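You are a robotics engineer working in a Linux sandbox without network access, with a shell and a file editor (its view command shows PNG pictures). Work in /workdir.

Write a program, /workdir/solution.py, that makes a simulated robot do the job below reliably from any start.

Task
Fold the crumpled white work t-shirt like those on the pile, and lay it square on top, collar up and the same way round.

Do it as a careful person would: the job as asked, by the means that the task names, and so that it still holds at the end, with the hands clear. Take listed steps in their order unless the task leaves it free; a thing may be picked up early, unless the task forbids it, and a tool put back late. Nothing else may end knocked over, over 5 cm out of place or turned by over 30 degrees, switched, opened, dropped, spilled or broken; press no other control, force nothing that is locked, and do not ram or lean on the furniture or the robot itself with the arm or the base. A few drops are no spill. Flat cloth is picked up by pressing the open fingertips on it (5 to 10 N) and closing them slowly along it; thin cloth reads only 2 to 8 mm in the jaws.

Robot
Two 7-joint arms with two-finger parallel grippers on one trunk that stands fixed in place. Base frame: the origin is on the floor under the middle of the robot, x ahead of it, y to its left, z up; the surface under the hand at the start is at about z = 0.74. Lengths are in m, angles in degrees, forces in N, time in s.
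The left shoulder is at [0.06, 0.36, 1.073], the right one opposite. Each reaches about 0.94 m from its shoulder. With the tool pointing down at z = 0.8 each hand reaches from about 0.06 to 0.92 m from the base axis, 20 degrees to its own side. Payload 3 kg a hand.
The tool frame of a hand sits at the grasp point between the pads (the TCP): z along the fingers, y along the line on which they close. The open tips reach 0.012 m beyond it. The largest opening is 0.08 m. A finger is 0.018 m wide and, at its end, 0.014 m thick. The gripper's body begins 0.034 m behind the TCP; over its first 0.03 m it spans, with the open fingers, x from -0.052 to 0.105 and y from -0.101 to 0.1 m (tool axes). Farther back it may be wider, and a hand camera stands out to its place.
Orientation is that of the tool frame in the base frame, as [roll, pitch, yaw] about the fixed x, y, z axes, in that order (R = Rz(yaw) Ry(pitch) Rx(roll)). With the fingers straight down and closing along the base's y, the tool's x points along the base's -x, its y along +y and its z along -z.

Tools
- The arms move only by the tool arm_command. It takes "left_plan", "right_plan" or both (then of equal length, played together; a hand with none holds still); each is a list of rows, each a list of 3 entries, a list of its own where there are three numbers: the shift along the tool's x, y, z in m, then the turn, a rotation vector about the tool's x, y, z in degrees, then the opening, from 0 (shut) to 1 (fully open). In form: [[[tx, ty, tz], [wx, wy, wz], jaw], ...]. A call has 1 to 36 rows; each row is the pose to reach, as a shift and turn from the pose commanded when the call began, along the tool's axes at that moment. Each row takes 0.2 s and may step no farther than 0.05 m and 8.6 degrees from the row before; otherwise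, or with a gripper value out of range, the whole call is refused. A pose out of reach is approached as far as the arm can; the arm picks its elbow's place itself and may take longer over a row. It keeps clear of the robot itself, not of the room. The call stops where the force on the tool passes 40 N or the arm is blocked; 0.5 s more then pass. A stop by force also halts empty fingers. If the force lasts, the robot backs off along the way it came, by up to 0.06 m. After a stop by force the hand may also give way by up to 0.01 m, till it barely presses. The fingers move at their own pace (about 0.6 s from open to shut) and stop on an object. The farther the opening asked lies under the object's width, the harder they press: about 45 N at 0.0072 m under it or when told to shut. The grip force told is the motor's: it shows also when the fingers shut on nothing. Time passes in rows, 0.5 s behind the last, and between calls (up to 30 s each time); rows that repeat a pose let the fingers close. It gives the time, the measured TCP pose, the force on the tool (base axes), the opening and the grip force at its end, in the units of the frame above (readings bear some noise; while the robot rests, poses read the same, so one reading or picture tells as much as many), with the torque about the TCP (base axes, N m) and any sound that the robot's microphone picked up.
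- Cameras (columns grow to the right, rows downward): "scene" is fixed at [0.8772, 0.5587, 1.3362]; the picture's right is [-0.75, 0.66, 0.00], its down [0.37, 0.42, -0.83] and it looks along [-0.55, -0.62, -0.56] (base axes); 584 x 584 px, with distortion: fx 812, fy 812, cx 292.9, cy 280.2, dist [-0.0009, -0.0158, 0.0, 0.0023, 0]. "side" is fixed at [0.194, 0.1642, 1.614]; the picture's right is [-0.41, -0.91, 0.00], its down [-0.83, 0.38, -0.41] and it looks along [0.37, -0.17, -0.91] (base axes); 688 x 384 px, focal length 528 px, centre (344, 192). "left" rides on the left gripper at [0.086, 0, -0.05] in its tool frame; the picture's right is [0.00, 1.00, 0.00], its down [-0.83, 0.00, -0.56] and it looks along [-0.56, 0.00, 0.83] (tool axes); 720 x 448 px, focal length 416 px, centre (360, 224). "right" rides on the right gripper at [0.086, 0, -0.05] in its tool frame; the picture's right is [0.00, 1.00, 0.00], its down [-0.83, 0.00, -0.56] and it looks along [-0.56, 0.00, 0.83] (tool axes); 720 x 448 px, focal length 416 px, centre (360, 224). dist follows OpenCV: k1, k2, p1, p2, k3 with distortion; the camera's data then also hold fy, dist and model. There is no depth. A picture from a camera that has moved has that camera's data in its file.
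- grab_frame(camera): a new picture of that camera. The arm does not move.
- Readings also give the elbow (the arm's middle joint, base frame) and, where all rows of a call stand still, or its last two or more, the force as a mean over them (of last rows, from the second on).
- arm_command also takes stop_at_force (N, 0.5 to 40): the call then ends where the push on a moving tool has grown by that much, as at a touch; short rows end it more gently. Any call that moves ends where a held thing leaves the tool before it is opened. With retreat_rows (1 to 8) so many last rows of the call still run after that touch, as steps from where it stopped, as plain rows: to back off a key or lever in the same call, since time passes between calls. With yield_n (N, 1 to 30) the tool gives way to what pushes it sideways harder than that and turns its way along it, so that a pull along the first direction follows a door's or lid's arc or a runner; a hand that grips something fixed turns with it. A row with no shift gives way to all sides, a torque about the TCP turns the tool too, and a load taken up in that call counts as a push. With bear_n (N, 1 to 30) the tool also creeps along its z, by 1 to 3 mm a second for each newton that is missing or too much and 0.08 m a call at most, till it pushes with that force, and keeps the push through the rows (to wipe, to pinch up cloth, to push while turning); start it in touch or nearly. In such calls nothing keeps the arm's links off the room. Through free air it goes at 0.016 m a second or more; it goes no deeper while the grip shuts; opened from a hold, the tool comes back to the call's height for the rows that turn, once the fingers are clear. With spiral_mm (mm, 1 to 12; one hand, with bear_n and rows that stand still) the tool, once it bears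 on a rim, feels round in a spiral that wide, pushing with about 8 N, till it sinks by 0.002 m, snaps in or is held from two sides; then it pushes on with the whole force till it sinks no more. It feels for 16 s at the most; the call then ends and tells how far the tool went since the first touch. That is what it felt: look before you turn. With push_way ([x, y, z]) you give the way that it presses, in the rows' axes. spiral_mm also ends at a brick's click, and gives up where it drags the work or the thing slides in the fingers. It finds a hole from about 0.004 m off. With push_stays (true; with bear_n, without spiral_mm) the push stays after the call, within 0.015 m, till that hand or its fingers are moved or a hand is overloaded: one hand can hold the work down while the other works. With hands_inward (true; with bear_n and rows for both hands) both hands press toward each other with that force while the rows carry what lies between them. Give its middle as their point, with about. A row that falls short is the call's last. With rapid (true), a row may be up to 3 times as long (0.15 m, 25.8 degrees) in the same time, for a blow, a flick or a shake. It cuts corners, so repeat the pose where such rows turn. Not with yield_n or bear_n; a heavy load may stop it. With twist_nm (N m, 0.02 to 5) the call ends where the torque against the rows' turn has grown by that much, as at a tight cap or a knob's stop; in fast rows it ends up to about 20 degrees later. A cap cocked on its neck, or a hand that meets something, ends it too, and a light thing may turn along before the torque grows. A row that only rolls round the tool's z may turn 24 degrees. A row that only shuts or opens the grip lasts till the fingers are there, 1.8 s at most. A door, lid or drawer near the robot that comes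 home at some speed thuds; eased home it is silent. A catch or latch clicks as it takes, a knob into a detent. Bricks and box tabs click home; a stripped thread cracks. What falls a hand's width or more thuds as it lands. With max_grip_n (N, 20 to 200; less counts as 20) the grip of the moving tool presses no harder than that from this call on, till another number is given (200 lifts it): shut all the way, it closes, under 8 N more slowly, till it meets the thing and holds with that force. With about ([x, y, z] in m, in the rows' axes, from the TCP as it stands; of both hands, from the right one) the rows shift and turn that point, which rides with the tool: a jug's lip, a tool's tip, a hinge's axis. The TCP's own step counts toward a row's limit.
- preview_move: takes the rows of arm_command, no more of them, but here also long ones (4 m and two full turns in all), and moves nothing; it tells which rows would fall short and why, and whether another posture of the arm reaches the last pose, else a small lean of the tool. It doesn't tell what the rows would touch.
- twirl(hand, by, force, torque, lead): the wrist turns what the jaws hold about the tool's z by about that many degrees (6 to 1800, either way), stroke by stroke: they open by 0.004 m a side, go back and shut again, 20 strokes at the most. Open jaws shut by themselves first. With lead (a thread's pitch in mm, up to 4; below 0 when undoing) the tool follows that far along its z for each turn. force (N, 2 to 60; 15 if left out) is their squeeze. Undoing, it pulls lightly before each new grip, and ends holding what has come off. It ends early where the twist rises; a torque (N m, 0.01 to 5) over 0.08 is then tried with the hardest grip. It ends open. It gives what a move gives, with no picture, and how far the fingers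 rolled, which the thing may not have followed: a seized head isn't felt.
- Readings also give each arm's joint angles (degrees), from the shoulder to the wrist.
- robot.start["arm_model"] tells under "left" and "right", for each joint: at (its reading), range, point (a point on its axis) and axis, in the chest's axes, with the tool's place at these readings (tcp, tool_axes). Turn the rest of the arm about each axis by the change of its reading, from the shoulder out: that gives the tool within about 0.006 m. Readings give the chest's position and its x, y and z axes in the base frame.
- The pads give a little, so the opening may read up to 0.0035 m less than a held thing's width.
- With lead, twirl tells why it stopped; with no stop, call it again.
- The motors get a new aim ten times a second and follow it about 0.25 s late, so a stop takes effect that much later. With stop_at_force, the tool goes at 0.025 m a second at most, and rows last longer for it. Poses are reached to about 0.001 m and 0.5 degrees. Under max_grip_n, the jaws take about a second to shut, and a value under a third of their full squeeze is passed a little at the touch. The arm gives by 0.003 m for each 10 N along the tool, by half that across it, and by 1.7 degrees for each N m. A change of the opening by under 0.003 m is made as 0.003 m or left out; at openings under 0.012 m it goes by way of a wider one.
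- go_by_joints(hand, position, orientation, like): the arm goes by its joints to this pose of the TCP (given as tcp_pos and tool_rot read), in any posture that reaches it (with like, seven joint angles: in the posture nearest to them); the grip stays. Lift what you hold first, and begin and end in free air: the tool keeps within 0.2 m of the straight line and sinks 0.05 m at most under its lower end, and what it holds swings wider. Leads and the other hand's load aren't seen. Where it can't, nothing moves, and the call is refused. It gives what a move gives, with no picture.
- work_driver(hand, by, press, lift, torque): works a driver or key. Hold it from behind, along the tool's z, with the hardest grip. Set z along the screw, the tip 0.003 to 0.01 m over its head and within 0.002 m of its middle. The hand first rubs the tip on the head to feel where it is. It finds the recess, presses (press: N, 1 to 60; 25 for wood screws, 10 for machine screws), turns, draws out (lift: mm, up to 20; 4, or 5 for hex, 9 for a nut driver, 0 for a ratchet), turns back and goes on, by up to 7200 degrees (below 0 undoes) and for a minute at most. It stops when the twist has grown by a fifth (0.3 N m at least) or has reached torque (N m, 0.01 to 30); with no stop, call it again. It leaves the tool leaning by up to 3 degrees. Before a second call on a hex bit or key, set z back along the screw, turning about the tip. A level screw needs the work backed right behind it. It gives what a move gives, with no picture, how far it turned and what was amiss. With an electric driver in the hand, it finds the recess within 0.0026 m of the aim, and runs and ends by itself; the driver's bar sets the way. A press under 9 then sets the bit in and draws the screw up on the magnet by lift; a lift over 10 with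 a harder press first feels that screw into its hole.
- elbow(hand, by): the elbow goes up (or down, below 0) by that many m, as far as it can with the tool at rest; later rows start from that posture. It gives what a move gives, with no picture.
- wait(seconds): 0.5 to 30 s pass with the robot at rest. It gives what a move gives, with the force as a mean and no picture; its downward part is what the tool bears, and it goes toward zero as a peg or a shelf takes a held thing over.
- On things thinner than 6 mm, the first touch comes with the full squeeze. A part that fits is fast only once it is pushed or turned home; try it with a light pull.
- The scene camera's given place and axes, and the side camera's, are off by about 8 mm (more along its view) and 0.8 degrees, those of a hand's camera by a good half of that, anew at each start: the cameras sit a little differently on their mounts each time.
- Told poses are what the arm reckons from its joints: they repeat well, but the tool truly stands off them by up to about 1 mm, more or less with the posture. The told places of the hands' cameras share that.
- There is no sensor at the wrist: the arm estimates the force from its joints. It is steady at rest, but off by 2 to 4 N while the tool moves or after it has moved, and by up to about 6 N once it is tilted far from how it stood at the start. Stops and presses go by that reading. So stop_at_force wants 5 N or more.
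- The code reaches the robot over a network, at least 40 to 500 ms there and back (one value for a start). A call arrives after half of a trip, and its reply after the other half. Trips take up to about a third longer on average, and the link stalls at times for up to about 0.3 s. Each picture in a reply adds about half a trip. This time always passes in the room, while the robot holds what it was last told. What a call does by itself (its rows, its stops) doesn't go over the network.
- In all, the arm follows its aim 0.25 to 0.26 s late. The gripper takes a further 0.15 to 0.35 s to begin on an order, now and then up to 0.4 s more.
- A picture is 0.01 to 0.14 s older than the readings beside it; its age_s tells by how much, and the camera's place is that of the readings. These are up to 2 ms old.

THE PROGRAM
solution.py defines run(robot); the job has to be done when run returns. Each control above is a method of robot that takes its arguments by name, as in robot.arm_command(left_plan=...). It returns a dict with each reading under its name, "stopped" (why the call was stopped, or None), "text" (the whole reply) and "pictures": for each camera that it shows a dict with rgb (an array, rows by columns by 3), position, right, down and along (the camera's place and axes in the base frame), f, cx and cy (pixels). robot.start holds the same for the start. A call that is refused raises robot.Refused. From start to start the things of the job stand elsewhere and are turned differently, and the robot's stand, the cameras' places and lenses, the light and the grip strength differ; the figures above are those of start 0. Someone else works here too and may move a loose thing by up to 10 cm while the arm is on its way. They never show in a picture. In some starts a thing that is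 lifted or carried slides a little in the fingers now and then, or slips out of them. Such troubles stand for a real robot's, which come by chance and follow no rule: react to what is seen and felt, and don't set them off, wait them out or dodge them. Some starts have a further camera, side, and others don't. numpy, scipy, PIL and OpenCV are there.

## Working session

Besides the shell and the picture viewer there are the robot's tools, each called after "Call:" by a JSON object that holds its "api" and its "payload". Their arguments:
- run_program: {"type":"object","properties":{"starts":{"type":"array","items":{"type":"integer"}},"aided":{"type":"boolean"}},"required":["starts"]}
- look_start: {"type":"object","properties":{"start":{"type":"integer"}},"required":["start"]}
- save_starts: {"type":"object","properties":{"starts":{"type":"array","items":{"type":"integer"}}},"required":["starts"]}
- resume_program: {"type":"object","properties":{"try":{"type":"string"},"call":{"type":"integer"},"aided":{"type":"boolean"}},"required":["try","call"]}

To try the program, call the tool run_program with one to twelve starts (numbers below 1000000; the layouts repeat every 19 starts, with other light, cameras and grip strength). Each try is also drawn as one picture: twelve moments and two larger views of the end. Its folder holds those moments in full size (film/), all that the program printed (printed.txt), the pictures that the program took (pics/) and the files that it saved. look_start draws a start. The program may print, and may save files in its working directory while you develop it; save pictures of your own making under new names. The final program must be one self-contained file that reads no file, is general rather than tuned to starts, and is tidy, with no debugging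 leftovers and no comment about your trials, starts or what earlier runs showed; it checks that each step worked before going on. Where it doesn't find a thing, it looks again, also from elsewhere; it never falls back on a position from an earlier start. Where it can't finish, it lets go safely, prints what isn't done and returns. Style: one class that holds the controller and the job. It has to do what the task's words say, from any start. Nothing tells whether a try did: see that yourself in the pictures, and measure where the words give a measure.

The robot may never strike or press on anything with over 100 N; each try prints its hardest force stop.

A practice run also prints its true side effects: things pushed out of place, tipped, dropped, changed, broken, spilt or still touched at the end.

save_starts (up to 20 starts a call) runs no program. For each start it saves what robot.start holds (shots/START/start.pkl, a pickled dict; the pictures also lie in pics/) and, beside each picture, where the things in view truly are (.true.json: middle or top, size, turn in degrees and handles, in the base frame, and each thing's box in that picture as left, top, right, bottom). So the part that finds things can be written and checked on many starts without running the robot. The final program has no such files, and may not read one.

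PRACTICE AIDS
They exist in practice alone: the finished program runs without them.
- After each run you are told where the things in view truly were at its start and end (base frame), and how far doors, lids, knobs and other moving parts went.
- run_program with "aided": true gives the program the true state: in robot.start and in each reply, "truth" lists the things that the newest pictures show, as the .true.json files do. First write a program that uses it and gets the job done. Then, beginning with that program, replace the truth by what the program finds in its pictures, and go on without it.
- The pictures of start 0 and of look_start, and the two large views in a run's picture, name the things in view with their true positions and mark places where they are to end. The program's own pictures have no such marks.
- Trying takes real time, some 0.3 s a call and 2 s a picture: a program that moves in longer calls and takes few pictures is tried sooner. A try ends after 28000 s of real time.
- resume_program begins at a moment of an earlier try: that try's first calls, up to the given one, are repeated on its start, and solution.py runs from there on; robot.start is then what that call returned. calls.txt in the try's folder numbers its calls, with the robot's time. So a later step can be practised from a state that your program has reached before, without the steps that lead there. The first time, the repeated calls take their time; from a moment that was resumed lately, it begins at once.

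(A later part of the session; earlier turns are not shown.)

View /workdir/v/o.jpg

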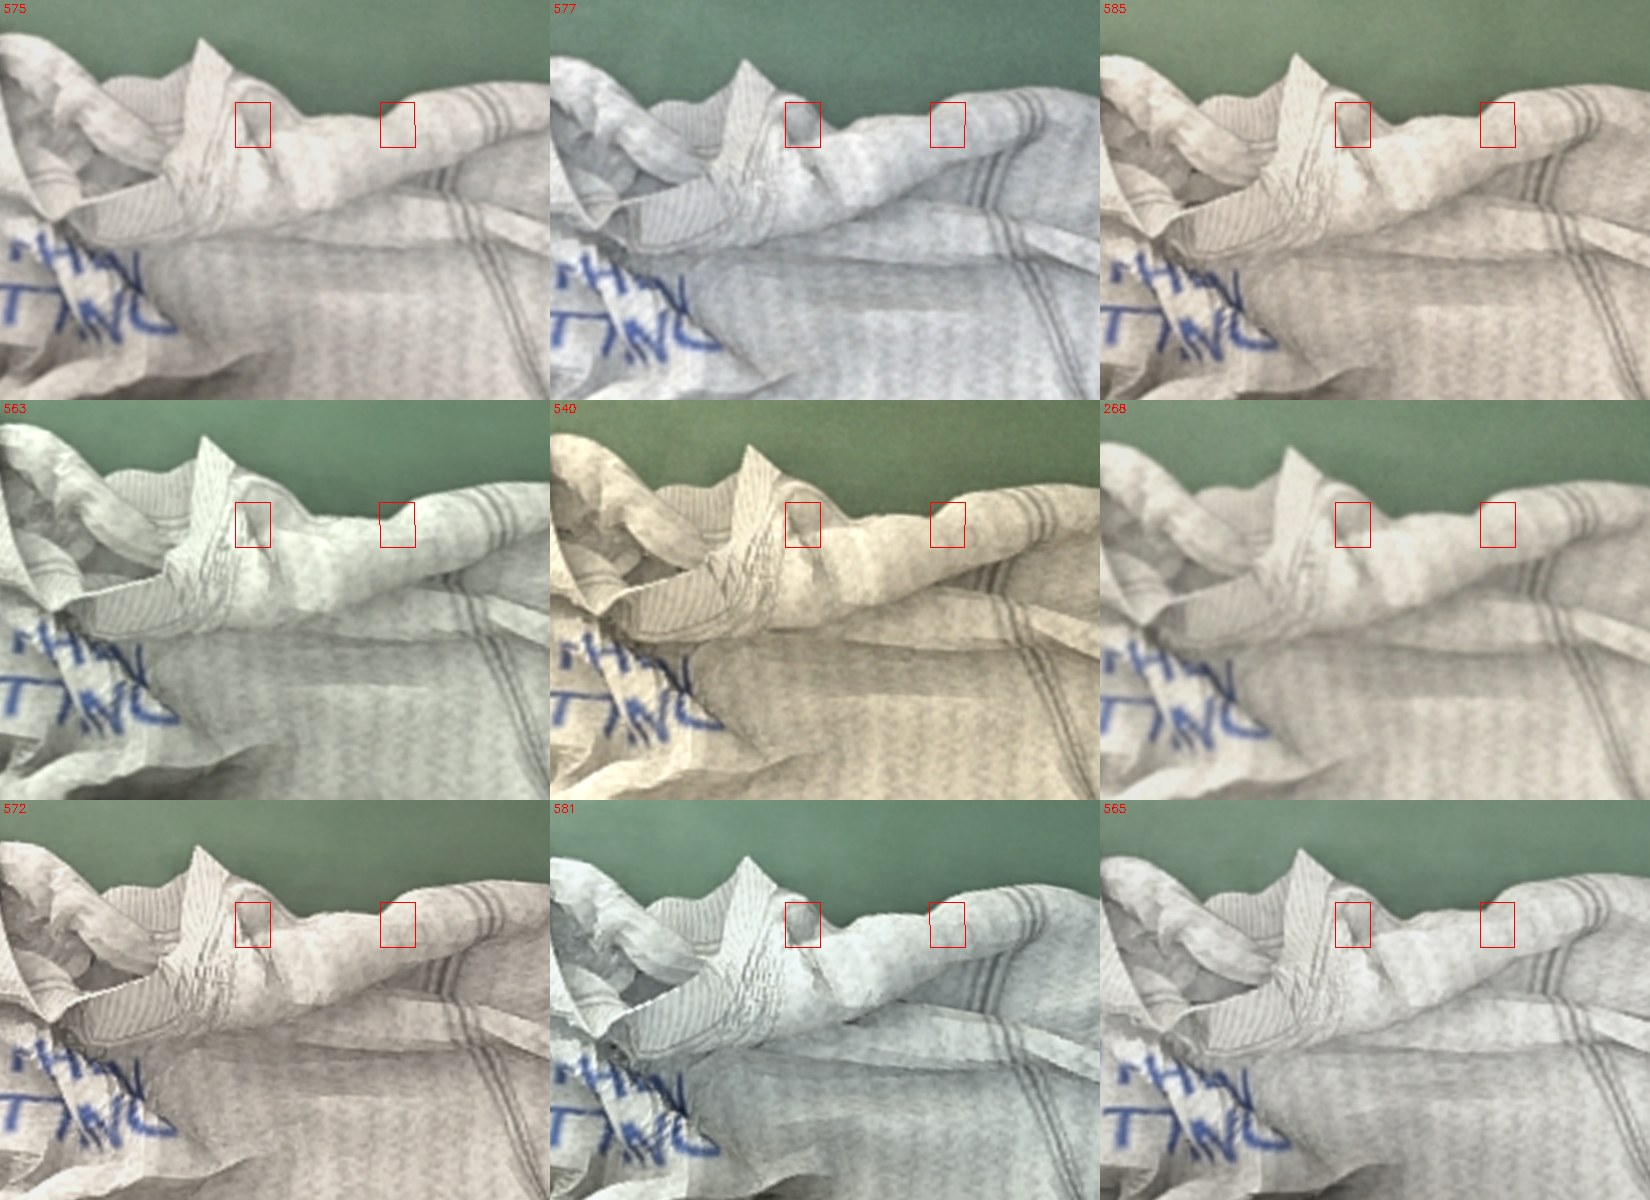

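```bash
cd /workdir && wc -l main.py && sed -n 1,330p main.py
```

```text
693 main.py
"""Fold a crumpled t-shirt and lay it on the pile of folded ones.

The shirt is lifted by one shoulder and the hem, shaken out and laid down in a Z, which turns both sides under.
The strip that this gives is pinched across its middle, lifted so that it folds in two, and laid on the pile, collar first.
A pile that the left arm cannot reach is slid nearer for that, and back to its place afterwards.
"""
from contextlib import suppress
from types import SimpleNamespace

import cv2
import numpy as np
from scipy.optimize import least_squares
from scipy.spatial.transform import Rotation as Rot

HANDS = ("left", "right")
SHOULDER = {"left": np.array([0.06, 0.36, 1.073]), "right": np.array([0.06, -0.36, 1.073])}
DOWN = Rot.from_matrix(np.diag([-1.0, 1.0, -1.0]))
TABLE = 0.74
KEEP = np.nan
ASIDE = np.array([0.62, 0.6, TABLE + 0.4, -60, 0, 0, 1])

CELL = 0.002
GRID = np.stack(np.meshgrid(np.arange(0.1, 1.2, CELL), np.arange(-1.0, 1.0, CELL), indexing="ij"), -1)


# Poses. A pose is x, y, z, yaw, lean of the fingertips toward x, lean toward y, jaw; KEEP leaves an entry as it is.

def unit(degrees):
    return np.array([np.cos(np.radians(degrees)), np.sin(np.radians(degrees))])


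def heading_of(vector):
    return np.degrees(np.arctan2(vector[1], vector[0]))


def rotation(pose):
    return Rot.from_rotvec([pose[5], -pose[4], 0], degrees=True) * Rot.from_euler("z", pose[3], degrees=True) * DOWN


def pose_of(position, turn, yaw):
    """The pose with this position and rotation whose yaw is nearest to the given one."""
    z = turn.apply([0, 0, 1])
    lean = z[:2] / max(np.hypot(*z[:2]), 1e-9) * np.degrees(np.arccos(np.clip(-z[2], -1, 1)))
    pose = np.array([*position, yaw, *lean, KEEP])
    pose[3] -= (rotation(pose).inv() * turn).as_rotvec(degrees=True)[2]
    return pose


def stretch(hand, pose):
    """The distance from shoulder to wrist that a pose asks of the arm."""
    z = rotation(pose).apply([0, 0, 1])
    d = pose[:3] - 0.207 * z - SHOULDER[hand]
    along = d @ z
    return np.hypot(along, np.sqrt(max(d @ d - along ** 2, 0)) - 0.088)


def pose_at(hand, xy, height, yaw, jaw=KEEP, lean=(0, 0), most=70):
    """A pose over the table; the fingers lean further, up to `most`, where the arm needs that to get there."""
    pose = np.array([*xy, TABLE + height, yaw, *lean, jaw], float)
    out = (pose[:3] - SHOULDER[hand])[:2]
    if out[0] < 0.35 and abs(out[1]) > 0.5:
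        out[0] = 0
    out *= (1 if stretch(hand, pose) > 0.5 else -1) / np.linalg.norm(out)
    for _ in range(90):
        if 0.24 < stretch(hand, pose) < 0.705 or np.linalg.norm(pose[4:6] + out) > most:
            break
        pose[4:6] += out
    return pose


def jaw_at(jaw):
    return np.array([KEEP] * 6 + [jaw])


def within(hand, xy, radius):
    """The point nearest to xy that is no farther than radius from the hand's shoulder, seen from above."""
    d = xy - SHOULDER[hand][:2]
    return SHOULDER[hand][:2] + d * min(1, radius / np.linalg.norm(d))


# Pictures. They are mapped onto a grid that lies on the table, whose top is green.

def remounted(picture, offset):
    """The picture with its camera shifted and turned by offset, in the camera's own axes."""
    axes = np.array([picture["right"], picture["down"], picture["along"]], float).T
    right, down, along = (axes @ Rot.from_rotvec(offset[3:]).as_matrix()).T
    return {**picture, "position": picture["position"] + axes @ offset[:3], "right": right, "down": down, "along": along}


def to_pixels(picture, xy, height):
    d = np.concatenate([xy, np.full_like(xy[..., :1], TABLE + height)], -1) - picture["position"]
    scale = picture["f"] / np.maximum(d @ picture["along"], 1e-3)
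    return np.stack([picture["cx"] + scale * (d @ picture["right"]), picture["cy"] + scale * (d @ picture["down"])], -1)


def to_table(picture, pixels):
    """Where the pixels' rays meet the table, and how far they run sideways for each metre of height."""
    plane = (pixels - [picture["cx"], picture["cy"]]) / picture["f"]
    ray = plane @ [picture["right"], picture["down"]] + picture["along"]
    slope = ray[:, :2] / ray[:, 2:]
    return picture["position"][:2] + slope * (TABLE - picture["position"][2]), slope


def kernel(size):
    return cv2.getStructuringElement(cv2.MORPH_ELLIPSE, (int(size / CELL) | 1,) * 2)


def shaped(mask, operation, size):
    return cv2.morphologyEx(mask.astype(np.uint8), operation, kernel(size)) > 0


def top_view(picture, height):
    """The picture as seen from above at this height, with the cells it shows and those that show the table."""
    rgb = picture["rgb"].astype(np.float32)
    soft = cv2.GaussianBlur(rgb, (0, 0), 1.0)
    green = (soft[..., 1] - 0.75 * soft[..., 0] - 0.25 * soft[..., 2]) / (soft.mean(-1) + 8)
    green[soft[..., 0] > 238] = 0  # overexposed white has lost its tint
    sample, cut = green[:330:4, ::4], 0.075
    for _ in range(4):
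        low, high = sample[sample < cut], sample[sample >= cut]
        if min(low.size, high.size) > 300:
            cut = np.clip((np.median(low) + np.median(high)) / 2, 0.03, 0.12)
    pixels = to_pixels(picture, GRID, height).astype(np.float32)
    u, v = pixels[..., 0], pixels[..., 1]
    clear_of_fingers = (v < 328) | ((u > 275) & (u < 470))
    seen = (u > 2) & (u < rgb.shape[1] - 3) & (v > 2) & (v < rgb.shape[0] - 3) & clear_of_fingers
    greenness = cv2.remap(green, u, v, cv2.INTER_LINEAR)
    return SimpleNamespace(rgb=cv2.remap(rgb, u, v, cv2.INTER_LINEAR), seen=seen, greenness=greenness, green=seen & (greenness > cut))


def hull_of(mask):
    hull = np.zeros(mask.shape, np.uint8)
    if mask.any():
        cv2.fillConvexPoly(hull, cv2.convexHull(cv2.findNonZero(mask.astype(np.uint8))), 1)
    return hull > 0


def blobs_of(mask, least_area):
    count, labels, stats, _ = cv2.connectedComponentsWithStats(mask.astype(np.uint8), connectivity=4)
    order = sorted(range(1, count), key=lambda k: -stats[k, cv2.CC_STAT_AREA])
    return [labels == k for k in order if stats[k, cv2.CC_STAT_AREA] * CELL ** 2 > least_area]


def shared_points(first, second, patch=10, search=16):
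    """Pixels of the same spots in two pictures, and whether each spot lies on the bare table."""
    a, b = top_view(first, 0), top_view(second, 0)
    grey_a, grey_b = (np.log(view.rgb.mean(-1) + 8) for view in (a, b))
    grey_a, grey_b = (cv2.GaussianBlur(g, (0, 0), 0.9) - cv2.GaussianBlur(g, (0, 0), 5) for g in (grey_a, grey_b))
    table = hull_of(shaped(a.green & b.green, cv2.MORPH_OPEN, 0.018))
    usable = np.zeros(table.shape, np.uint8)
    r = patch + search
    usable[r:-r, r:-r] = shaped(table & a.seen & b.seen, cv2.MORPH_ERODE, 3.4 * patch * CELL)[r:-r, r:-r]
    corners = cv2.goodFeaturesToTrack(grey_a, 600, 0.0005, 9, mask=usable, blockSize=7)
    rows = []
    for j, i in ([] if corners is None else corners[:, 0].astype(int)):
        around = np.s_[i - patch:i + patch + 1, j - patch:j + patch + 1]
        score = cv2.matchTemplate(grey_b[i - r:i + r + 1, j - r:j + r + 1], grey_a[around], cv2.TM_CCOEFF_NORMED)
        p, q = np.unravel_index(score.argmax(), score.shape)
        if score[p, q] > 0.6 and 0 < min(p, q) and max(p, q) < 2 * search:
            before, after = score[[p - 1, p], [q, q - 1]], score[[p + 1, p], [q, q + 1]]
            shift = np.array([p, q]) - search + (before - after) / (2 * (before + after) - 4 * score[p, q] - 1e-9)
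            rows.append([*to_pixels(first, GRID[i, j], 0), *to_pixels(second, GRID[i, j] + CELL * shift, 0), a.green[around].all()])
    return np.array(rows, float).reshape(-1, 5)


def mount_offset(pictures):
    """How the camera truly sits on the hand: the offset at which its successive pictures agree."""
    pairs = [(a, b, shared_points(a, b)) for a, b in zip(pictures, pictures[1:])]
    spread = np.array([0.004] * 3 + [0.008] * 3)

    def misfit(offset, tolerance):
        errors = []
        for a, b, points in pairs:
            (p, s), (q, t) = to_table(remounted(a, offset), points[:, :2]), to_table(remounted(b, offset), points[:, 2:4])
            cloth = 1 - points[:, 4]
            parallax = np.linalg.norm(s - t, axis=1) + 1e-9
            way = (s - t) / parallax[:, None]
            gap = p - q + (s - t) * 0.012 * cloth[:, None]
            errors += [(gap * way).sum(1) / np.hypot(0.001, 0.02 * parallax * cloth),
                       (gap[:, 0] * way[:, 1] - gap[:, 1] * way[:, 0]) / 0.001]
        errors = np.concatenate(errors) / tolerance
        return np.r_[0.3 * tolerance * np.sign(errors) * np.sqrt(np.log1p(errors ** 2)), offset / spread]

    offset = np.zeros(6)
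    for tolerance in (8, 3, 1.5, 1):
        offset = least_squares(misfit, offset, x_scale=spread, args=(tolerance,)).x
    return offset


def in_axes(points, heading, origin=0):
    """The points' coordinates along the heading and to its left."""
    return (points - origin) @ unit(heading), (points - origin) @ unit(heading + 90)


def box_of(mask):
    """The smallest rectangle round a mask, with its heading along the long side."""
    centre, (length, width), angle = cv2.minAreaRect(GRID[mask].astype(np.float32))
    if length < width:
        length, width, angle = width, length, angle + 90
    return SimpleNamespace(centre=np.array(centre), heading=(angle + 90) % 180 - 90, length=length, width=width,
                           fill=mask.sum() * CELL ** 2 / (length * width))


def box_mask(box, margin):
    along, across = in_axes(GRID, box.heading, box.centre)
    return (abs(along) < box.length / 2 + margin) & (abs(across) < box.width / 2 + margin)


def sections(along, across, stations):
    """The right and left edge of a shape at each station along it."""
    cuts = [across[abs(along - station) < 1.5 * CELL] for station in stations]
    return np.array([(cut.min(), cut.max()) if cut.size else (np.nan, np.nan) for cut in cuts]).T


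def measure_folded(mask):
    """Middle, size and heading (toward the collar) of a folded shirt; the collar end is the one that isn't full."""
    points, heading = GRID[mask], box_of(mask).heading
    along, across = in_axes(points, heading)
    if (along > along.max() - 0.025).sum() > (along < along.min() + 0.025).sum():
        heading, along, across = heading + 180, -along, -across
    stations = np.linspace(along.min() + 0.04, along.max() - 0.07, 20)
    heading += np.degrees(np.arctan(np.polyfit(stations, sections(along, across, stations).mean(0), 1)[0]))
    along, across = in_axes(points, heading)
    right, left = np.median(sections(along, across, np.linspace(along.min() + 0.04, along.max() - 0.07, 20)), axis=1)
    centre = unit(heading) * (along.min() + along.max()) / 2 + unit(heading + 90) * (right + left) / 2
    return SimpleNamespace(centre=centre, heading=heading, length=np.ptp(along), width=left - right)


def measure_crumpled(mask):
    """Landmarks of a crumpled shirt: its heading from hem to collar, the hem's right corner, and its near and far outline."""
    rim = GRID[mask & ~shaped(mask, cv2.MORPH_ERODE, 0.006)]
    heading = max(range(-60, 61), key=lambda h: np.exp(-(rim @ unit(h) - (rim @ unit(h)).min()) / 0.01).sum())
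    along, across = in_axes(GRID[mask], heading)
    stations = np.arange(across.min(), across.max(), CELL)
    near, far = sections(across, along, stations)
    corner = across[np.argmin(along + across)]
    peaks = far - cv2.GaussianBlur(far[:, None], (1, 0), 1e-3, sigmaY=0.025 / CELL)[:, 0]
    beside_neck = (stations > stations[0] + 0.19) & (stations < stations[0] + 0.30)
    collar = stations[np.argmax(np.where(beside_neck, peaks, -1))]

    def point(edge, station, inward):
        return unit(heading) * (np.interp(station, stations, edge) + inward) + unit(heading + 90) * station

    return SimpleNamespace(heading=heading,
                           hem=lambda offset, inward: point(near, corner + offset, inward),
                           shoulder=lambda offset, inward: point(far, collar - offset, -inward))


def is_strip(mask):
    box = box_of(mask)
    return box.length > 0.62 and box.width < 0.34 and box.fill > 0.75


def measure_strip(mask):
    """The strip's heading from collar to hem, and its middle and width on the cross fold, a little beyond half way."""
    box = box_of(mask)
    heading, leaf = box.heading % 180, np.clip(box.length - 0.33, 0.345, 0.364)
    for _ in range(2):
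        along, across = in_axes(GRID[mask], heading)
        stations = along.min() + np.linspace(0.06, leaf, 12)
        right, left = sections(along, across, stations)
        centre = unit(heading) * stations[-1] + unit(heading + 90) * (right[-1] + left[-1]) / 2
        heading += np.degrees(np.arctan(np.polyfit(stations, (right + left) / 2, 1)[0]))
    return SimpleNamespace(heading=heading, centre=centre, width=left[-1] - right[-1])


class ShirtFolder:
    PINCH_FORCE = 7         # N with which the open fingertips press on the cloth
    PINCH_REACH = 0.878     # farthest pinch from a shoulder, seen from above
    HEM_GRIP = 0.129        # from the hem's right corner to the right fold line
    SHOULDER_GRIP = 0.048   # from the collar's right tip to the right fold line
    SHOULDER_DEPTH = 0.005  # a deeper pinch would take cloth that lies under the shoulder
    STRIP_HEADING = 12      # the way across the strip, which keeps both of its ends within reach
    STRIP_WIDTH = 0.264     # under the pile's width: the side folds open a little while the strip hangs
    SPAN = 0.115            # between the hands on the cross fold
    SPLAY_AT_PINCH = 24     # the wrists lean apart so far that the grippers clear each other
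    SPLAY_IN_AIR = 16
    PUSH_HEIGHT = 0.016     # the fingertips just clear the table; any higher, they would climb the pile's edge
    PUSH_LEAN = 14          # the fingers stay under a shirt that overhangs the pile
    SETTLE = 14             # rows until hanging cloth has stopped swinging

    def __init__(self, robot):
        self.robot = robot
        self.state = robot.start
        self.offset = np.zeros(6)
        self.table = np.zeros(GRID.shape[:2], bool)
        self.pile = None
        self.pile_home = None
        self.aim = {}
        for hand in HANDS:
            self.aim[hand] = np.array([0, 0, 0, 0, 0, 0, min(1.0, self.state[hand + "_grip_width"] / 0.08)])
            self.read_pose(hand)

    # Controller

    def read_pose(self, hand):
        """Bring the pose that rows are counted from in line with the readings."""
        aim = self.aim[hand]
        aim[:3] = self.state[hand + "_tcp_pos"]
        measured = Rot.from_euler("xyz", self.state[hand + "_tool_rot"], degrees=True)
        if np.degrees((measured.inv() * rotation(aim)).magnitude()) > 1.5:
            aim[3:6] = pose_of(aim[:3], measured, aim[3])[3:6]

    def attempt(self, *legs, step=0.04, turn=8.0, slack=0.015, **options):
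        """Go through the legs, each a dict of poses by hand or a number of rows to rest. Tells whether the hands arrived."""
        hands = [hand for hand in HANDS if any(isinstance(leg, dict) and hand in leg for leg in legs)]
        rows = [np.array([self.aim[hand] for hand in hands])]
        for leg in legs:
            start = rows[-1]
            if isinstance(leg, int):
                rows += [start] * leg
                continue
            change = np.nan_to_num(np.array([leg.get(hand, jaw_at(KEEP)) for hand in hands]) - start)
            need = np.maximum(np.linalg.norm(change[:, :3], axis=1) / step,
                              (abs(change[:, 3]) + np.linalg.norm(change[:, 4:6], axis=1)) / turn)
            count = max(1, int(np.ceil(need.max() - 1e-6)))
            rows += [start + change * k / count for k in range(1, count + 1)]
        for first in range(1, len(rows), 36):
            part = np.array(rows[first:first + 36])
            plans = {}
            for k, hand in enumerate(hands):
                back = rotation(self.aim[hand]).inv()
                plans[hand + "_plan"] = [[back.apply(row[:3] - self.aim[hand][:3]).tolist(),
                                          (back * rotation(row)).as_rotvec(degrees=True).tolist(),
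                                          float(np.clip(row[6], 0, 1))] for row in part[:, k]]
            self.state = self.robot.arm_command(**plans, **options)
            for k, hand in enumerate(hands):
                self.aim[hand] = part[-1, k].copy()
                self.read_pose(hand)
            missed = max(np.linalg.norm(self.aim[hand][:3] - part[-1, k, :3]) for k, hand in enumerate(hands))
```

```bash
cd /workdir && sed -n 330,700p main.py
```

```text
            missed = max(np.linalg.norm(self.aim[hand][:3] - part[-1, k, :3]) for k, hand in enumerate(hands))
            if self.state["stopped"] or (missed > slack and "bear_n" not in options):
                return False
        return True

    def move(self, *legs, **options):
        if not self.attempt(*legs, **options):
            raise RuntimeError(self.state["stopped"] or "an arm fell short of its pose")

    def hurry(self, *legs):
        self.move(*legs, step=0.12, turn=24, rapid=True)

    def carry(self, *legs, **options):
        self.move(*legs, slack=0.05, **options)
        if not self.holding():
            raise RuntimeError("the shirt slipped out of the fingers")

    def raised(self, height, hands=HANDS):
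        return {hand: np.r_[self.aim[hand][:2], self.aim[hand][2] + height, [KEEP] * 4] for hand in hands}

    def holding(self, hands=HANDS):
        return all(0.0012 < self.state[hand + "_grip_width"] < 0.016 for hand in hands)

    def pinch(self, poses, cloth):
        """Press the open fingertips on the cloth, shut them and lift a little. Tells whether they hold it."""
        def above(height):
            return {hand: pose + [0, 0, height, 0, 0, 0, 0] for hand, pose in poses.items()}

        self.hurry(above(0.13))
        if self.has_moved(cloth, poses) or not self.attempt(above(0.06), poses, step=0.035):
            return False
        shutting = [{hand: jaw_at(part * pose[6]) for hand, pose in poses.items()} for part in (1, 0.75, 0.5, 0.25, 0)]
        if not self.attempt(4, *shutting, 1, bear_n=self.PINCH_FORCE) or not self.holding(poses):
            self.attempt(shutting[-1], 2, bear_n=self.PINCH_FORCE)
        return self.holding(poses) and self.attempt(self.raised(0.04, poses)) and self.holding(poses)

    def let_go(self, hands=HANDS, ahead=0.0):
        """Open the fingers and lift them off, at last also moving them ahead."""
        clear = {hand: pose + [ahead, 0, 0, 0, 0, 0, 0] for hand, pose in self.raised(0.09, hands).items()}
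        opened = {hand: jaw_at(max(0.4, self.aim[hand][6])) for hand in hands}
        self.attempt(opened, self.raised(0.03, hands), clear, step=0.03)

    def withdraw(self):
        """Set down whatever is held, and take the left arm aside in the posture that it began with."""
        shut = [hand for hand in HANDS if self.aim[hand][6] == 0]
        if shut:
            drop = max(0, min(self.aim[hand][2] for hand in shut) - TABLE - 0.12)
            self.attempt(self.raised(-drop, shut), step=0.03)
            self.let_go(shut)
        self.attempt(self.raised(max(0, TABLE + 0.3 - min(self.aim[hand][2] for hand in HANDS))))
        self.attempt({"left": ASIDE})
        with suppress(self.robot.Refused):
            self.state = self.robot.go_by_joints(hand="left", position=ASIDE[:3].tolist(),
                                                 orientation=rotation(ASIDE).as_euler("xyz", degrees=True).tolist(),
                                                 like=list(self.robot.start["left_joint angles"]))
            self.read_pose("left")

    # Looking

    def picture(self, camera="right"):
        picture = self.robot.grab_frame(camera=camera)["pictures"][camera]
        return remounted(picture, self.offset * (camera == "right"))

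    def look_at(self, xy, from_beyond=False):
        """A picture of this place with the right hand's camera, from the near side or from beyond it."""
        if from_beyond:
            place, height, yaw, turned = within("right", xy + [0.06, -0.04], 0.69), 0.42, 180, -1
            xy = xy + [0.05, 0]
        else:
            place, height, yaw, turned = within("right", xy - [0.05, 0], 0.5), 0.6, 0, 1
        ahead = xy - place + [0.06 * turned, 0]
        lean = np.degrees(np.arctan(ahead / (height + 0.07))) * [1, 0.7] - [31 * turned, 0]
        self.hurry({"right": pose_at("right", place, height, yaw, 1, lean), "left": ASIDE})
        return self.picture()

    def things(self, pictures, height, without=None):
        """What lies on the table in these pictures, largest first, each with whether it is wholly in view."""
        views = [top_view(picture, height) for picture in pictures]
        green = np.any([view.green for view in views], axis=0)
        seen = np.any([view.seen for view in views], axis=0)
        for patch in blobs_of(shaped(green, cv2.MORPH_OPEN, 0.01), 0.01):
            self.table |= patch
        cloth = shaped(hull_of(self.table), cv2.MORPH_ERODE, 0.01) & seen & ~green
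        if without is not None:
            cloth &= ~box_mask(without, 0.015)
        bulk = shaped(shaped(cloth, cv2.MORPH_OPEN, 0.03), cv2.MORPH_DILATE, 0.036)
        return [(blob, (shaped(blob, cv2.MORPH_DILATE, 0.01) & ~seen).sum() < 30)
                for blob in blobs_of(shaped(cloth, cv2.MORPH_OPEN, 0.006) & bulk, 0.02)]

    def has_moved(self, mask, cameras):
        """Whether the table shows where this cloth was."""
        core = shaped(mask, cv2.MORPH_ERODE, 0.03)
        around = shaped(mask, cv2.MORPH_DILATE, 0.12) & ~shaped(mask, cv2.MORPH_DILATE, 0.03) & self.table
        for camera in cameras:
            view = top_view(self.picture(camera), 0.005)
            inside, outside = view.greenness[core & view.seen], view.greenness[around & view.seen]
            if min(inside.size, outside.size) > 200:
                cut = 0.35 * np.percentile(inside, 30) + 0.65 * np.percentile(outside, 70)
                if shaped(core & view.seen & (view.greenness > cut), cv2.MORPH_OPEN, 0.008).sum() * CELL ** 2 > 0.0008:
                    return True
        return False

    def survey(self):
        """Look over the table, learn from the pictures how the camera sits, and find the pile and the shirt."""
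        pictures = [self.look_at(np.array(place)) for place in ((0.48, -0.45), (0.53, 0.05))]
        found = self.things(pictures, 0.005)
        pictures.append(self.look_at(GRID[found[0][0]].mean(0) if found else np.array([0.57, 0.05]), from_beyond=True))
        self.offset = mount_offset(pictures)
        self.table[:] = False
        pictures = [remounted(picture, self.offset) for picture in pictures]
        self.find_pile(pictures[:2])
        return self.find_shirt(pictures)

    def find_pile(self, pictures):
        for place in ((0.5, -0.6), (0.6, -0.35), (0.55, 0.0), (0.55, 0.35), None):
            boxes = [(box_of(blob), blob, whole) for blob, whole in self.things(pictures, 0.025)]
            boxes = [entry for entry in boxes if entry[0].fill > 0.85 and entry[0].length < 0.45]
            if boxes:
                box, blob, whole = max(boxes, key=lambda entry: entry[0].fill)
                if whole:
                    self.pile = measure_folded(blob)
                    return
                place = place and box.centre
            if place is not None:
                pictures = pictures + [self.look_at(np.array(place))]
        raise RuntimeError("the pile of folded shirts was not found")

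    def find_shirt(self, pictures):
        """The cells that the work shirt covers."""
        for place in ((0.57, 0.05), (0.57, 0.35), (0.57, -0.3), None):
            found = self.things(pictures, 0.005, without=self.pile)
            if found and found[0][1]:
                return found[0][0]
            if place is not None:
                pictures = pictures + [self.look_at(GRID[found[0][0]].mean(0) if found else np.array(place))]
        raise RuntimeError("the work shirt was not found")

    def look_again(self, cloth):
        middle = GRID[cloth].mean(0)
        return self.find_shirt([self.look_at(middle), self.look_at(middle, from_beyond=True)])

    # The sides

    def shoulder_pose(self, shirt, offset, depth):
        """The pinch on the shirt's far edge, this far to the right of the collar; deeper if the arm is too short."""
        xy = shirt.shoulder(offset, depth + 1.1 * max(0, self.beyond_reach(shirt, offset)))
        pose = pose_at("right", xy, 0.02, shirt.heading + 180, 0.55, most=39)
        if np.linalg.norm(pose[4:6]) > 20:
            pose[3] = 180 + heading_of(pose[4:6])
        return pose

    def beyond_reach(self, shirt, offset):
        return np.linalg.norm(shirt.shoulder(offset, self.SHOULDER_DEPTH) - SHOULDER["right"][:2]) - self.PINCH_REACH

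    def draw_nearer(self, shirt, cloth, distance):
        """Pull the shirt's shoulder toward the right arm by its sleeve."""
        offset = next((offset for offset in (0.13, 0.16, 0.19) if self.beyond_reach(shirt, offset) < 0), 0.21)
        pose = self.shoulder_pose(shirt, offset, 0.03)
        if self.pinch({"right": pose}, cloth):
            end = pose[:2] + distance * unit(shirt.heading - 130)
            self.move({"right": pose_at("right", end, 0.03, pose[3])}, step=0.02)

    def grip_side(self, cloth):
        """Take the right shoulder in the right hand and the hem below it in the left."""
        for _ in range(4):
            shirt = measure_crumpled(cloth)
            poses = {"right": self.shoulder_pose(shirt, self.SHOULDER_GRIP, self.SHOULDER_DEPTH),
                     "left": pose_at("left", shirt.hem(self.HEM_GRIP, 0.017), 0.018, shirt.heading - 90, 0.55, most=29)}
            if cloth.sum() * CELL ** 2 < 0.13 or np.linalg.norm((poses["right"] - poses["left"])[:2]) < 0.32:
                raise RuntimeError("the shirt lies too bunched to find its shoulder and hem")
            excess = self.beyond_reach(shirt, self.SHOULDER_GRIP)
            if excess > 0.035:
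                self.draw_nearer(shirt, cloth, 0.05 + excess)
            elif self.pinch(poses, cloth):
                return
            self.let_go()
            cloth = self.look_again(cloth)
        raise RuntimeError("the shirt could not be gripped by its shoulder and hem")

    def curls_outward(self):
        """Whether the hanging shirt's lower edge curls away from the robot; it then tucks under as it lands, and takes up cloth."""
        view = top_view(self.picture("left"), 0.2)
        out, along = in_axes(GRID, self.STRIP_HEADING, self.aim["left"][:2])
        below = view.seen & (out > -0.01) & (out < 0.035) & (along > -0.14) & (along < 0)
        return (view.green & below).sum() < 0.1 * below.sum()

    def lay_in_z(self):
        """Lift the shirt by its fold line, shake it out and lay it away and back, so that both sides end underneath."""
        heading, top, width = self.STRIP_HEADING, 0.55, self.STRIP_WIDTH
        away, along = unit(heading), unit(heading + 90)
        origin = np.array([0.55, max(-0.17, self.pile.centre[1] + self.shortfall() + 0.24)])

        def line(out, height, span, skew=0, sag=0.015, lean=0):
            shoulder, hem = 0.012 * skew, -0.045 * skew
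            return {"right": pose_at("right", origin + (out + shoulder) * away, height + shoulder, heading + 90, lean=lean * away),
                    "left": pose_at("left", origin + span * along + (out + hem) * away, height + sag + hem, heading - 180,
                                    lean=lean * away)}

        self.carry(self.raised(0.06), line(0.06, top, 0.56))
        self.attempt(line(0.06, top, 0.635), step=0.02, stop_at_force=8)
        span = np.linalg.norm((self.aim["left"] - self.aim["right"])[:2]) - 0.008
        self.carry(*[line(out, top, span) for out in (0.06, 0.01, 0.11, 0.11, -0.02, -0.02, 0.01)], step=0.14, turn=20, rapid=True)
        self.carry(line(2 * width - top, top, span), self.SETTLE)
        if self.curls_outward():
            width += 0.016
            self.carry(line(2 * width - top, top, span), self.SETTLE)
        self.carry(line(width, width, span, skew=1), line(width, width - 0.005, span, skew=1),
                   line(0.16, 0.11, span, sag=0.005, lean=12), line(0.1, 0.05, span, sag=0.005, lean=12),
                   line(0, 0.028, span, sag=0, lean=12), step=0.03)
        self.let_go(ahead=0.08)
        return self.find_shirt([self.look_at(origin + span / 2 * along + width / 2 * away)])

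    # The pile

    def shortfall(self):
        """How far to its left the pile has to lie for the left hand to get over its collar end."""
        return next((shift for shift in np.arange(0, 0.3, 0.01) if stretch("left", self.over_pile(0.39, shift)["left"]) < 0.708), 0.3)

    def slide_pile(self, distance):
        """Push the pile along the table to its left, with the open fingers against the side of its lowest shirt."""
        pile, way = self.pile, np.sign(distance)
        push = way * unit(pile.heading + 90)
        touch = pile.centre + 0.01 * unit(pile.heading) - (pile.width / 2 + 0.011) * push

        def fingers(travel, height):
            return {"right": np.r_[touch + travel * push, TABLE + height, pile.heading - 90 * way, self.PUSH_LEAN * push, 1]}

        self.hurry(fingers(-0.03, 0.25), fingers(-0.03, 0.1))
        self.move(fingers(-0.03, self.PUSH_HEIGHT), step=0.025)
        self.attempt(fingers(abs(distance), self.PUSH_HEIGHT), 1, step=0.015)
        travel = (self.aim["right"][:2] - touch) @ push
        pile.centre = pile.centre + max(travel, 0) * push
        self.move(fingers(travel - 0.03, self.PUSH_HEIGHT), fingers(travel - 0.04, 0.2))

    def bring_pile_near(self):
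        """See where the pile lies now, and slide it into the left arm's reach if it is not."""
        for _ in range(3):
            self.find_pile([self.look_at(self.pile.centre)])
            shortfall = self.shortfall()
            if not shortfall:
                return
            if self.pile_home is None:
                self.pile_home = self.pile.centre
            self.slide_pile(shortfall + 0.015)
        raise RuntimeError("the pile is out of the left arm's reach")

    def put_pile_back(self):
        """Slide the pile to where it lay."""
        if self.pile_home is None:
            return
        for _ in range(3):
            left = unit(self.pile.heading + 90)
            self.slide_pile((self.pile_home - self.pile.centre) @ left)
            across = self.outline_of_pile()[1]
            self.pile.centre = self.pile.centre + np.percentile(across, (2, 98)).mean() * left
            if (self.pile.centre - self.pile_home) @ left < 0.02:
                return
        raise RuntimeError("the pile is not back in its place")

    def outline_of_pile(self):
        """The pile and what lies on it, as coordinates along and across it."""
        for from_beyond in (False, True):
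            for blob, _ in self.things([self.look_at(self.pile.centre, from_beyond)], 0.05):
                if (blob & box_mask(self.pile, -0.08)).any():
                    return in_axes(GRID[blob], self.pile.heading, self.pile.centre)
        raise RuntimeError("the pile is no longer to be seen")

    # The cross fold

    def abreast(self, centre, heading, height, span, jaw=KEEP):
        """Both hands across a strip that runs along the heading, their wrists leaning apart."""
        out = unit(heading - 90)
        return {hand: np.array([*(centre + side * span / 2 * out), TABLE + height, heading - 180 - 90 * side,
                                *(-side * self.SPLAY_AT_PINCH * out), jaw]) for hand, side in zip(HANDS, (1, -1))}

    def over_pile(self, hanging, shift=0.0):
        """The hands when this length of the shirt still hangs over the pile, which is thought shifted to its left.

        They draw back a little faster than they sink, which keeps the cloth smooth. Turning the fingers in the plane
        of the cloth would pleat it, so they only pitch, as far as each arm needs.
        """
        frame = Rot.from_euler("z", self.pile.heading, degrees=True)
        free, aloft = min(hanging, 0.34), min(1, hanging / 0.2)
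        ahead = 0.031 - self.pile.length / 2 + 1.138 * free - min(0.03, 0.6 * hanging)
        height = 0.06 + max(hanging, 0.012 + 0.6 * hanging)
        splay = self.SPLAY_AT_PINCH + (self.SPLAY_IN_AIR - self.SPLAY_AT_PINCH) * aloft

        def pose(side, pitch, neck):
            place = [ahead - 0.015 * np.sin(neck), shift + 0.005 + side * (self.SPAN + 0.003) / 2, height - 0.015 * (1 - np.cos(neck))]
            turn = frame * Rot.from_euler("zxy", [-90 * side, -side * splay, -pitch], degrees=True) * DOWN
            return pose_of(np.r_[self.pile.centre, TABLE] + frame.apply(place), turn, self.pile.heading - 90 * side)

        for pitch in range(66):
            left = pose(1, pitch, aloft * np.radians(pitch))
            if stretch("left", left) < 0.708:
                break
        for less in range(pitch, -30, -2):
            right = pose(-1, less, aloft * np.radians(pitch))
            if stretch("right", right) > 0.27 and right[0] - 0.207 * rotation(right).apply([0, 0, 1])[0] > 0.3:
                break
        return {"left": left, "right": right}

    def grip_across(self, cloth):
        """Pinch all layers of the strip on the line where it is to fold, so far in that the turned-under sides hang shut."""
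        for _ in range(4):
            if not is_strip(cloth):
                raise RuntimeError("the shirt's sides are not folded under")
            strip = measure_strip(cloth)
            if self.pinch(self.abreast(strip.centre, strip.heading, 0.024, self.SPAN, 1.0), cloth):
                return strip
            self.let_go()
            cloth = self.find_shirt([self.look_at(strip.centre)])
        raise RuntimeError("the shirt could not be gripped for the cross fold")

    def lay_on_pile(self, strip):
        """Lift the strip so that it folds in two, set its collar on the pile's collar and lay the rest down toward the fold."""
        top, span = 0.45, self.SPAN + 0.003
        lifted = within("right", strip.centre, 0.82)
        self.carry(self.abreast(strip.centre, strip.heading, 0.08, span), self.abreast(lifted, strip.heading, top, span), step=0.035)
        turning = [self.abreast(lifted + (np.array([0.6, -0.1]) - lifted) * part,
                                strip.heading + (self.pile.heading + 180 - strip.heading) * part, top, span)
                   for part in (0.25, 0.5, 0.75, 1)]
        self.carry(*turning, self.over_pile(0.39), self.SETTLE, step=0.035)
        self.carry(*[self.over_pile(hanging) for hanging in np.linspace(0.35, 0, 8)], step=0.03)
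        self.let_go(ahead=0.02)
        self.hurry({"left": pose_at("left", (0.45, self.pile.centre[1] + 0.33), 0.3, -90),
                    "right": pose_at("right", (0.45, self.pile.centre[1] - 0.05), 0.3, 60)})

    # The job

    def fold(self):
        """Take the shirt from how it lies onto the pile, beginning anew where a step fails."""
        cloth = self.survey()
        for tries_left in (2, 1, 0):
            try:
                if not is_strip(cloth):
                    self.grip_side(cloth)
                    cloth = self.lay_in_z()
                self.bring_pile_near()
                self.lay_on_pile(self.grip_across(cloth))
                break
            except RuntimeError as trouble:
                if not tries_left:
                    raise
                print(f"Looking again: {trouble}.")
                self.withdraw()
                cloth = self.look_again(cloth)
        along, across = self.outline_of_pile()
        overhang = max(abs(along).max() - self.pile.length / 2, abs(across).max() - self.pile.width / 2)
        if overhang > 0.025:
            raise RuntimeError(f"the shirt stands out {100 * overhang:.1f} cm beyond the pile")

    def do_job(self):
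        for step, aim in ((self.fold, "laying the shirt neatly on the pile"), (self.put_pile_back, "leaving the pile in its place")):
            try:
                step()
                print(f"Done: {aim}.")
            except (RuntimeError, self.robot.Refused) as trouble:
                print(f"Not done: {aim} ({trouble}).")
                self.withdraw()


def run(robot):
    ShirtFolder(robot).do_job()
```

```bash
cd /workdir && sed -n 700,1200p main.py
```

```text
(no output)
```

```bash
cd /workdir && cat fc.py && cat sc.py && python fc.py 049 && python sc.py 049; ls; ls tries | tail -30
```

```text
"""fc.py RUN...: finals of clean builds, against the pile as it was seen just before the cross fold; second sheet: at the very end, against the true pile"""
import sys,glob,numpy as np,cv2,tools,main as M
from cal import pic
from fin2 import view,label,PILES
class R: start={h+k:v for h in M.HANDS for k,v in (('_grip_width',.08),('_tcp_pos',[0,0,0]),('_tool_rot',[180,0,180]))}
def P(run,i): p=pic(run,i); p['position']=np.array(p['position']); return p
ims=[];ends=[]
for run in sum([sorted(glob.glob(f'runs/{r}_*'),key=lambda r:int(r.split('start')[1])) for r in sys.argv[1:]],[]):
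    ids=lambda c:sorted(int(p.split('/')[-1][:3]) for p in glob.glob(f'{run}/pics/*_{c}.png') if '/000_' not in p)
    r,l=ids('right'),ids('left'); off=M.mount_offset([P(run,i) for i in r[:3]]); G=lambda i:M.remounted(P(run,i),off)
    d=M.ShirtFolder(R); d.things([G(i) for i in r[:3]],0.005)
    before=[i for i in r if i<l[-1]][-1]; after=[i for i in r if i>l[-1]+1]
    try:
        d.look_at=lambda *a,**k:G(before); d.find_pile([G(before)]); d.look_at=lambda *a,**k:G(after[0]); a,c=d.outline_of_pile()
        im=view(run,after[0],off,(d.pile.centre,d.pile.heading),0.0012); label(im,run,''); ims.append(im)
        print(run[5:],'along %.3f %.3f across %.3f %.3f  size %.3f x %.3f'%(a.min(),a.max(),c.min(),c.max(),np.ptp(a),np.ptp(c)))
    except Exception as e: print(run,e)
    im=view(run,r[-1],off,(PILES[int(run.split('start')[1])%19],1),0.0012); label(im,run,''); ends.append(im)
cv2.imwrite('v/f.jpg',tools.tile(ims,4),[1,88]); cv2.imwrite('v/e.jpg',tools.tile(ends,4),[1,88])
"""sc.py RUN [starts]: strips of clean builds"""
import sys,glob,numpy as np,cv2,tools,main as M
from cal import pic
from fin2 import warp,label
class R: start={h+k:v for h in M.HANDS for k,v in (('_grip_width',.08),('_tcp_pos',[0,0,0]),('_tool_rot',[180,0,180]))}
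def P(run,i): p=pic(run,i); p['position']=np.array(p['position']); return p
ims=[]
for run in [f'runs/{sys.argv[1]}_start{s}' for s in sys.argv[2:]] or sorted(glob.glob(f'runs/{sys.argv[1]}_*'),key=lambda r:int(r.split('start')[1])):
    ids=lambda c:sorted(int(p.split('/')[-1][:3]) for p in glob.glob(f'{run}/pics/*_{c}.png') if '/000_' not in p)
    r,l=ids('right'),ids('left'); off=M.mount_offset([P(run,i) for i in r[:3]]); G=lambda i:M.remounted(P(run,i),off)
    d=M.ShirtFolder(R); d.things([G(i) for i in r[:3]],0.005)
    hang=[i for i in l if P(run,i)['position'][2]>1.3][-1]; p=G([i for i in r if i>hang][0])
    mask=d.things([p],0.005)[0][0]; s=M.measure_strip(mask); b=M.box_of(mask)
    al,ac=M.in_axes(M.GRID[mask],s.heading,s.centre); rr,ll=M.sections(al,ac,al.min()+np.array([0.06,0.12,0.24,0.36,0.48,0.62]))
    print(run[5:],round(s.heading,1),round(b.length,3),(ll-rr).round(3))
    u=M.unit(s.heading); v=np.array([u[1],-u[0]]); res=0.0016
    a,bb=np.meshgrid(np.arange(-0.42,0.36,res),np.arange(0.19,-0.19,-res),indexing='ij'); im=warp(p,s.centre+a[...,None]*u+bb[...,None]*v,0.748)
    for k in(-0.13,0.13): cv2.line(im,(int((0.19+k)/res),0),(int((0.19+k)/res),999),(0,255,255),1)
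    label(im,run,''); ims.append(im)
cv2.imwrite('v/s.jpg',tools.tile(ims,6),[1,88])
049_start570 along -0.192 0.179 across -0.153 0.151  size 0.371 x 0.304
049_start571 along -0.192 0.190 across -0.150 0.148  size 0.382 x 0.298
049_start572 along -0.198 0.203 across -0.136 0.157  size 0.401 x 0.293
049_start574 along -0.188 0.189 across -0.141 0.153  size 0.377 x 0.293
049_start575 along -0.191 0.182 across -0.152 0.158  size 0.373 x 0.310
049_start577 along -0.184 0.189 across -0.141 0.150  size 0.372 x 0.291
049_start579 along -0.188 0.182 across -0.152 0.151  size 0.370 x 0.303
049_start581 along -0.185 0.183 across -0.139 0.137  size 0.368 x 0.276
049_start583 along -0.188 0.183 across -0.155 0.142  size 0.371 x 0.297
049_start585 along -0.187 0.190 across -0.150 0.141  size 0.377 x 0.291
049_start587 along -0.189 0.192 across -0.157 0.149  size 0.381 x 0.305
049_start588 along -0.206 0.176 across -0.168 0.151  size 0.382 x 0.319
049_start570 103.3 0.69 [0.268 0.273 0.273 0.267 0.264 0.256]
049_start571 102.5 0.693 [0.276 0.283 0.278 0.269 0.266 0.266]
049_start572 100.9 0.687 [0.251 0.263 0.265 0.267 0.265 0.259]
049_start574 101.8 0.687 [0.262 0.269 0.27  0.274 0.267 0.256]
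049_start575 100.8 0.697 [0.257 0.266 0.271 0.271 0.273 0.265]
049_start577 100.5 0.685 [0.261 0.267 0.262 0.268 0.263 0.259]
049_start579 101.2 0.685 [0.282 0.277 0.279 0.273 0.264 0.263]
049_start581 101.5 0.691 [0.25  0.253 0.246 0.246 0.241 0.245]
049_start583 102.9 0.694 [0.262 0.268 0.27  0.261 0.255 0.25 ]
049_start585 105.7 0.67 [0.249 0.244 0.249 0.249 0.252 0.261]
049_start587 104.1 0.685 [0.262 0.271 0.266 0.257 0.265 0.265]
049_start588 100.5 0.684 [0.281 0.291 0.292 0.287 0.281 0.27 ]
__pycache__
base.py
cal.py
cal2.py
cal3.py
cal4.py
cal5.py
cal6.py
cmpmask.py
corr.py
corr2.py
dbg541.py
dev
devpart.py
dry.py
exp.py
exp007.py
exp008.py
exp009.py
exp012.py
exp014.py
exp016.py
exp017.py
exp019.py
exp021.py
exp023.py
exp028.py
fc.py
fin.py
fin2.py
fr.py
free.py
gap.py
gp.py
gp2.py
gs.py
ids.py
kin.py
lay.py
lm.py
log.txt
main.py
mk.py
mock.py
mock2.py
mockx.py
pics
pole.py
res.py
rp.py
rs.py
runs
sc.py
sh.py
share.py
shots
solution.py
st.py
start0
tools.py
tper.py
tr.py
v
variants.py
vis.py
vo.py
vp.py
z1.txt
z2.txt
z3.txt
z4.txt
zf.py
zs.py
zv.pyls: cannot access 'tries': No such file or directory
```

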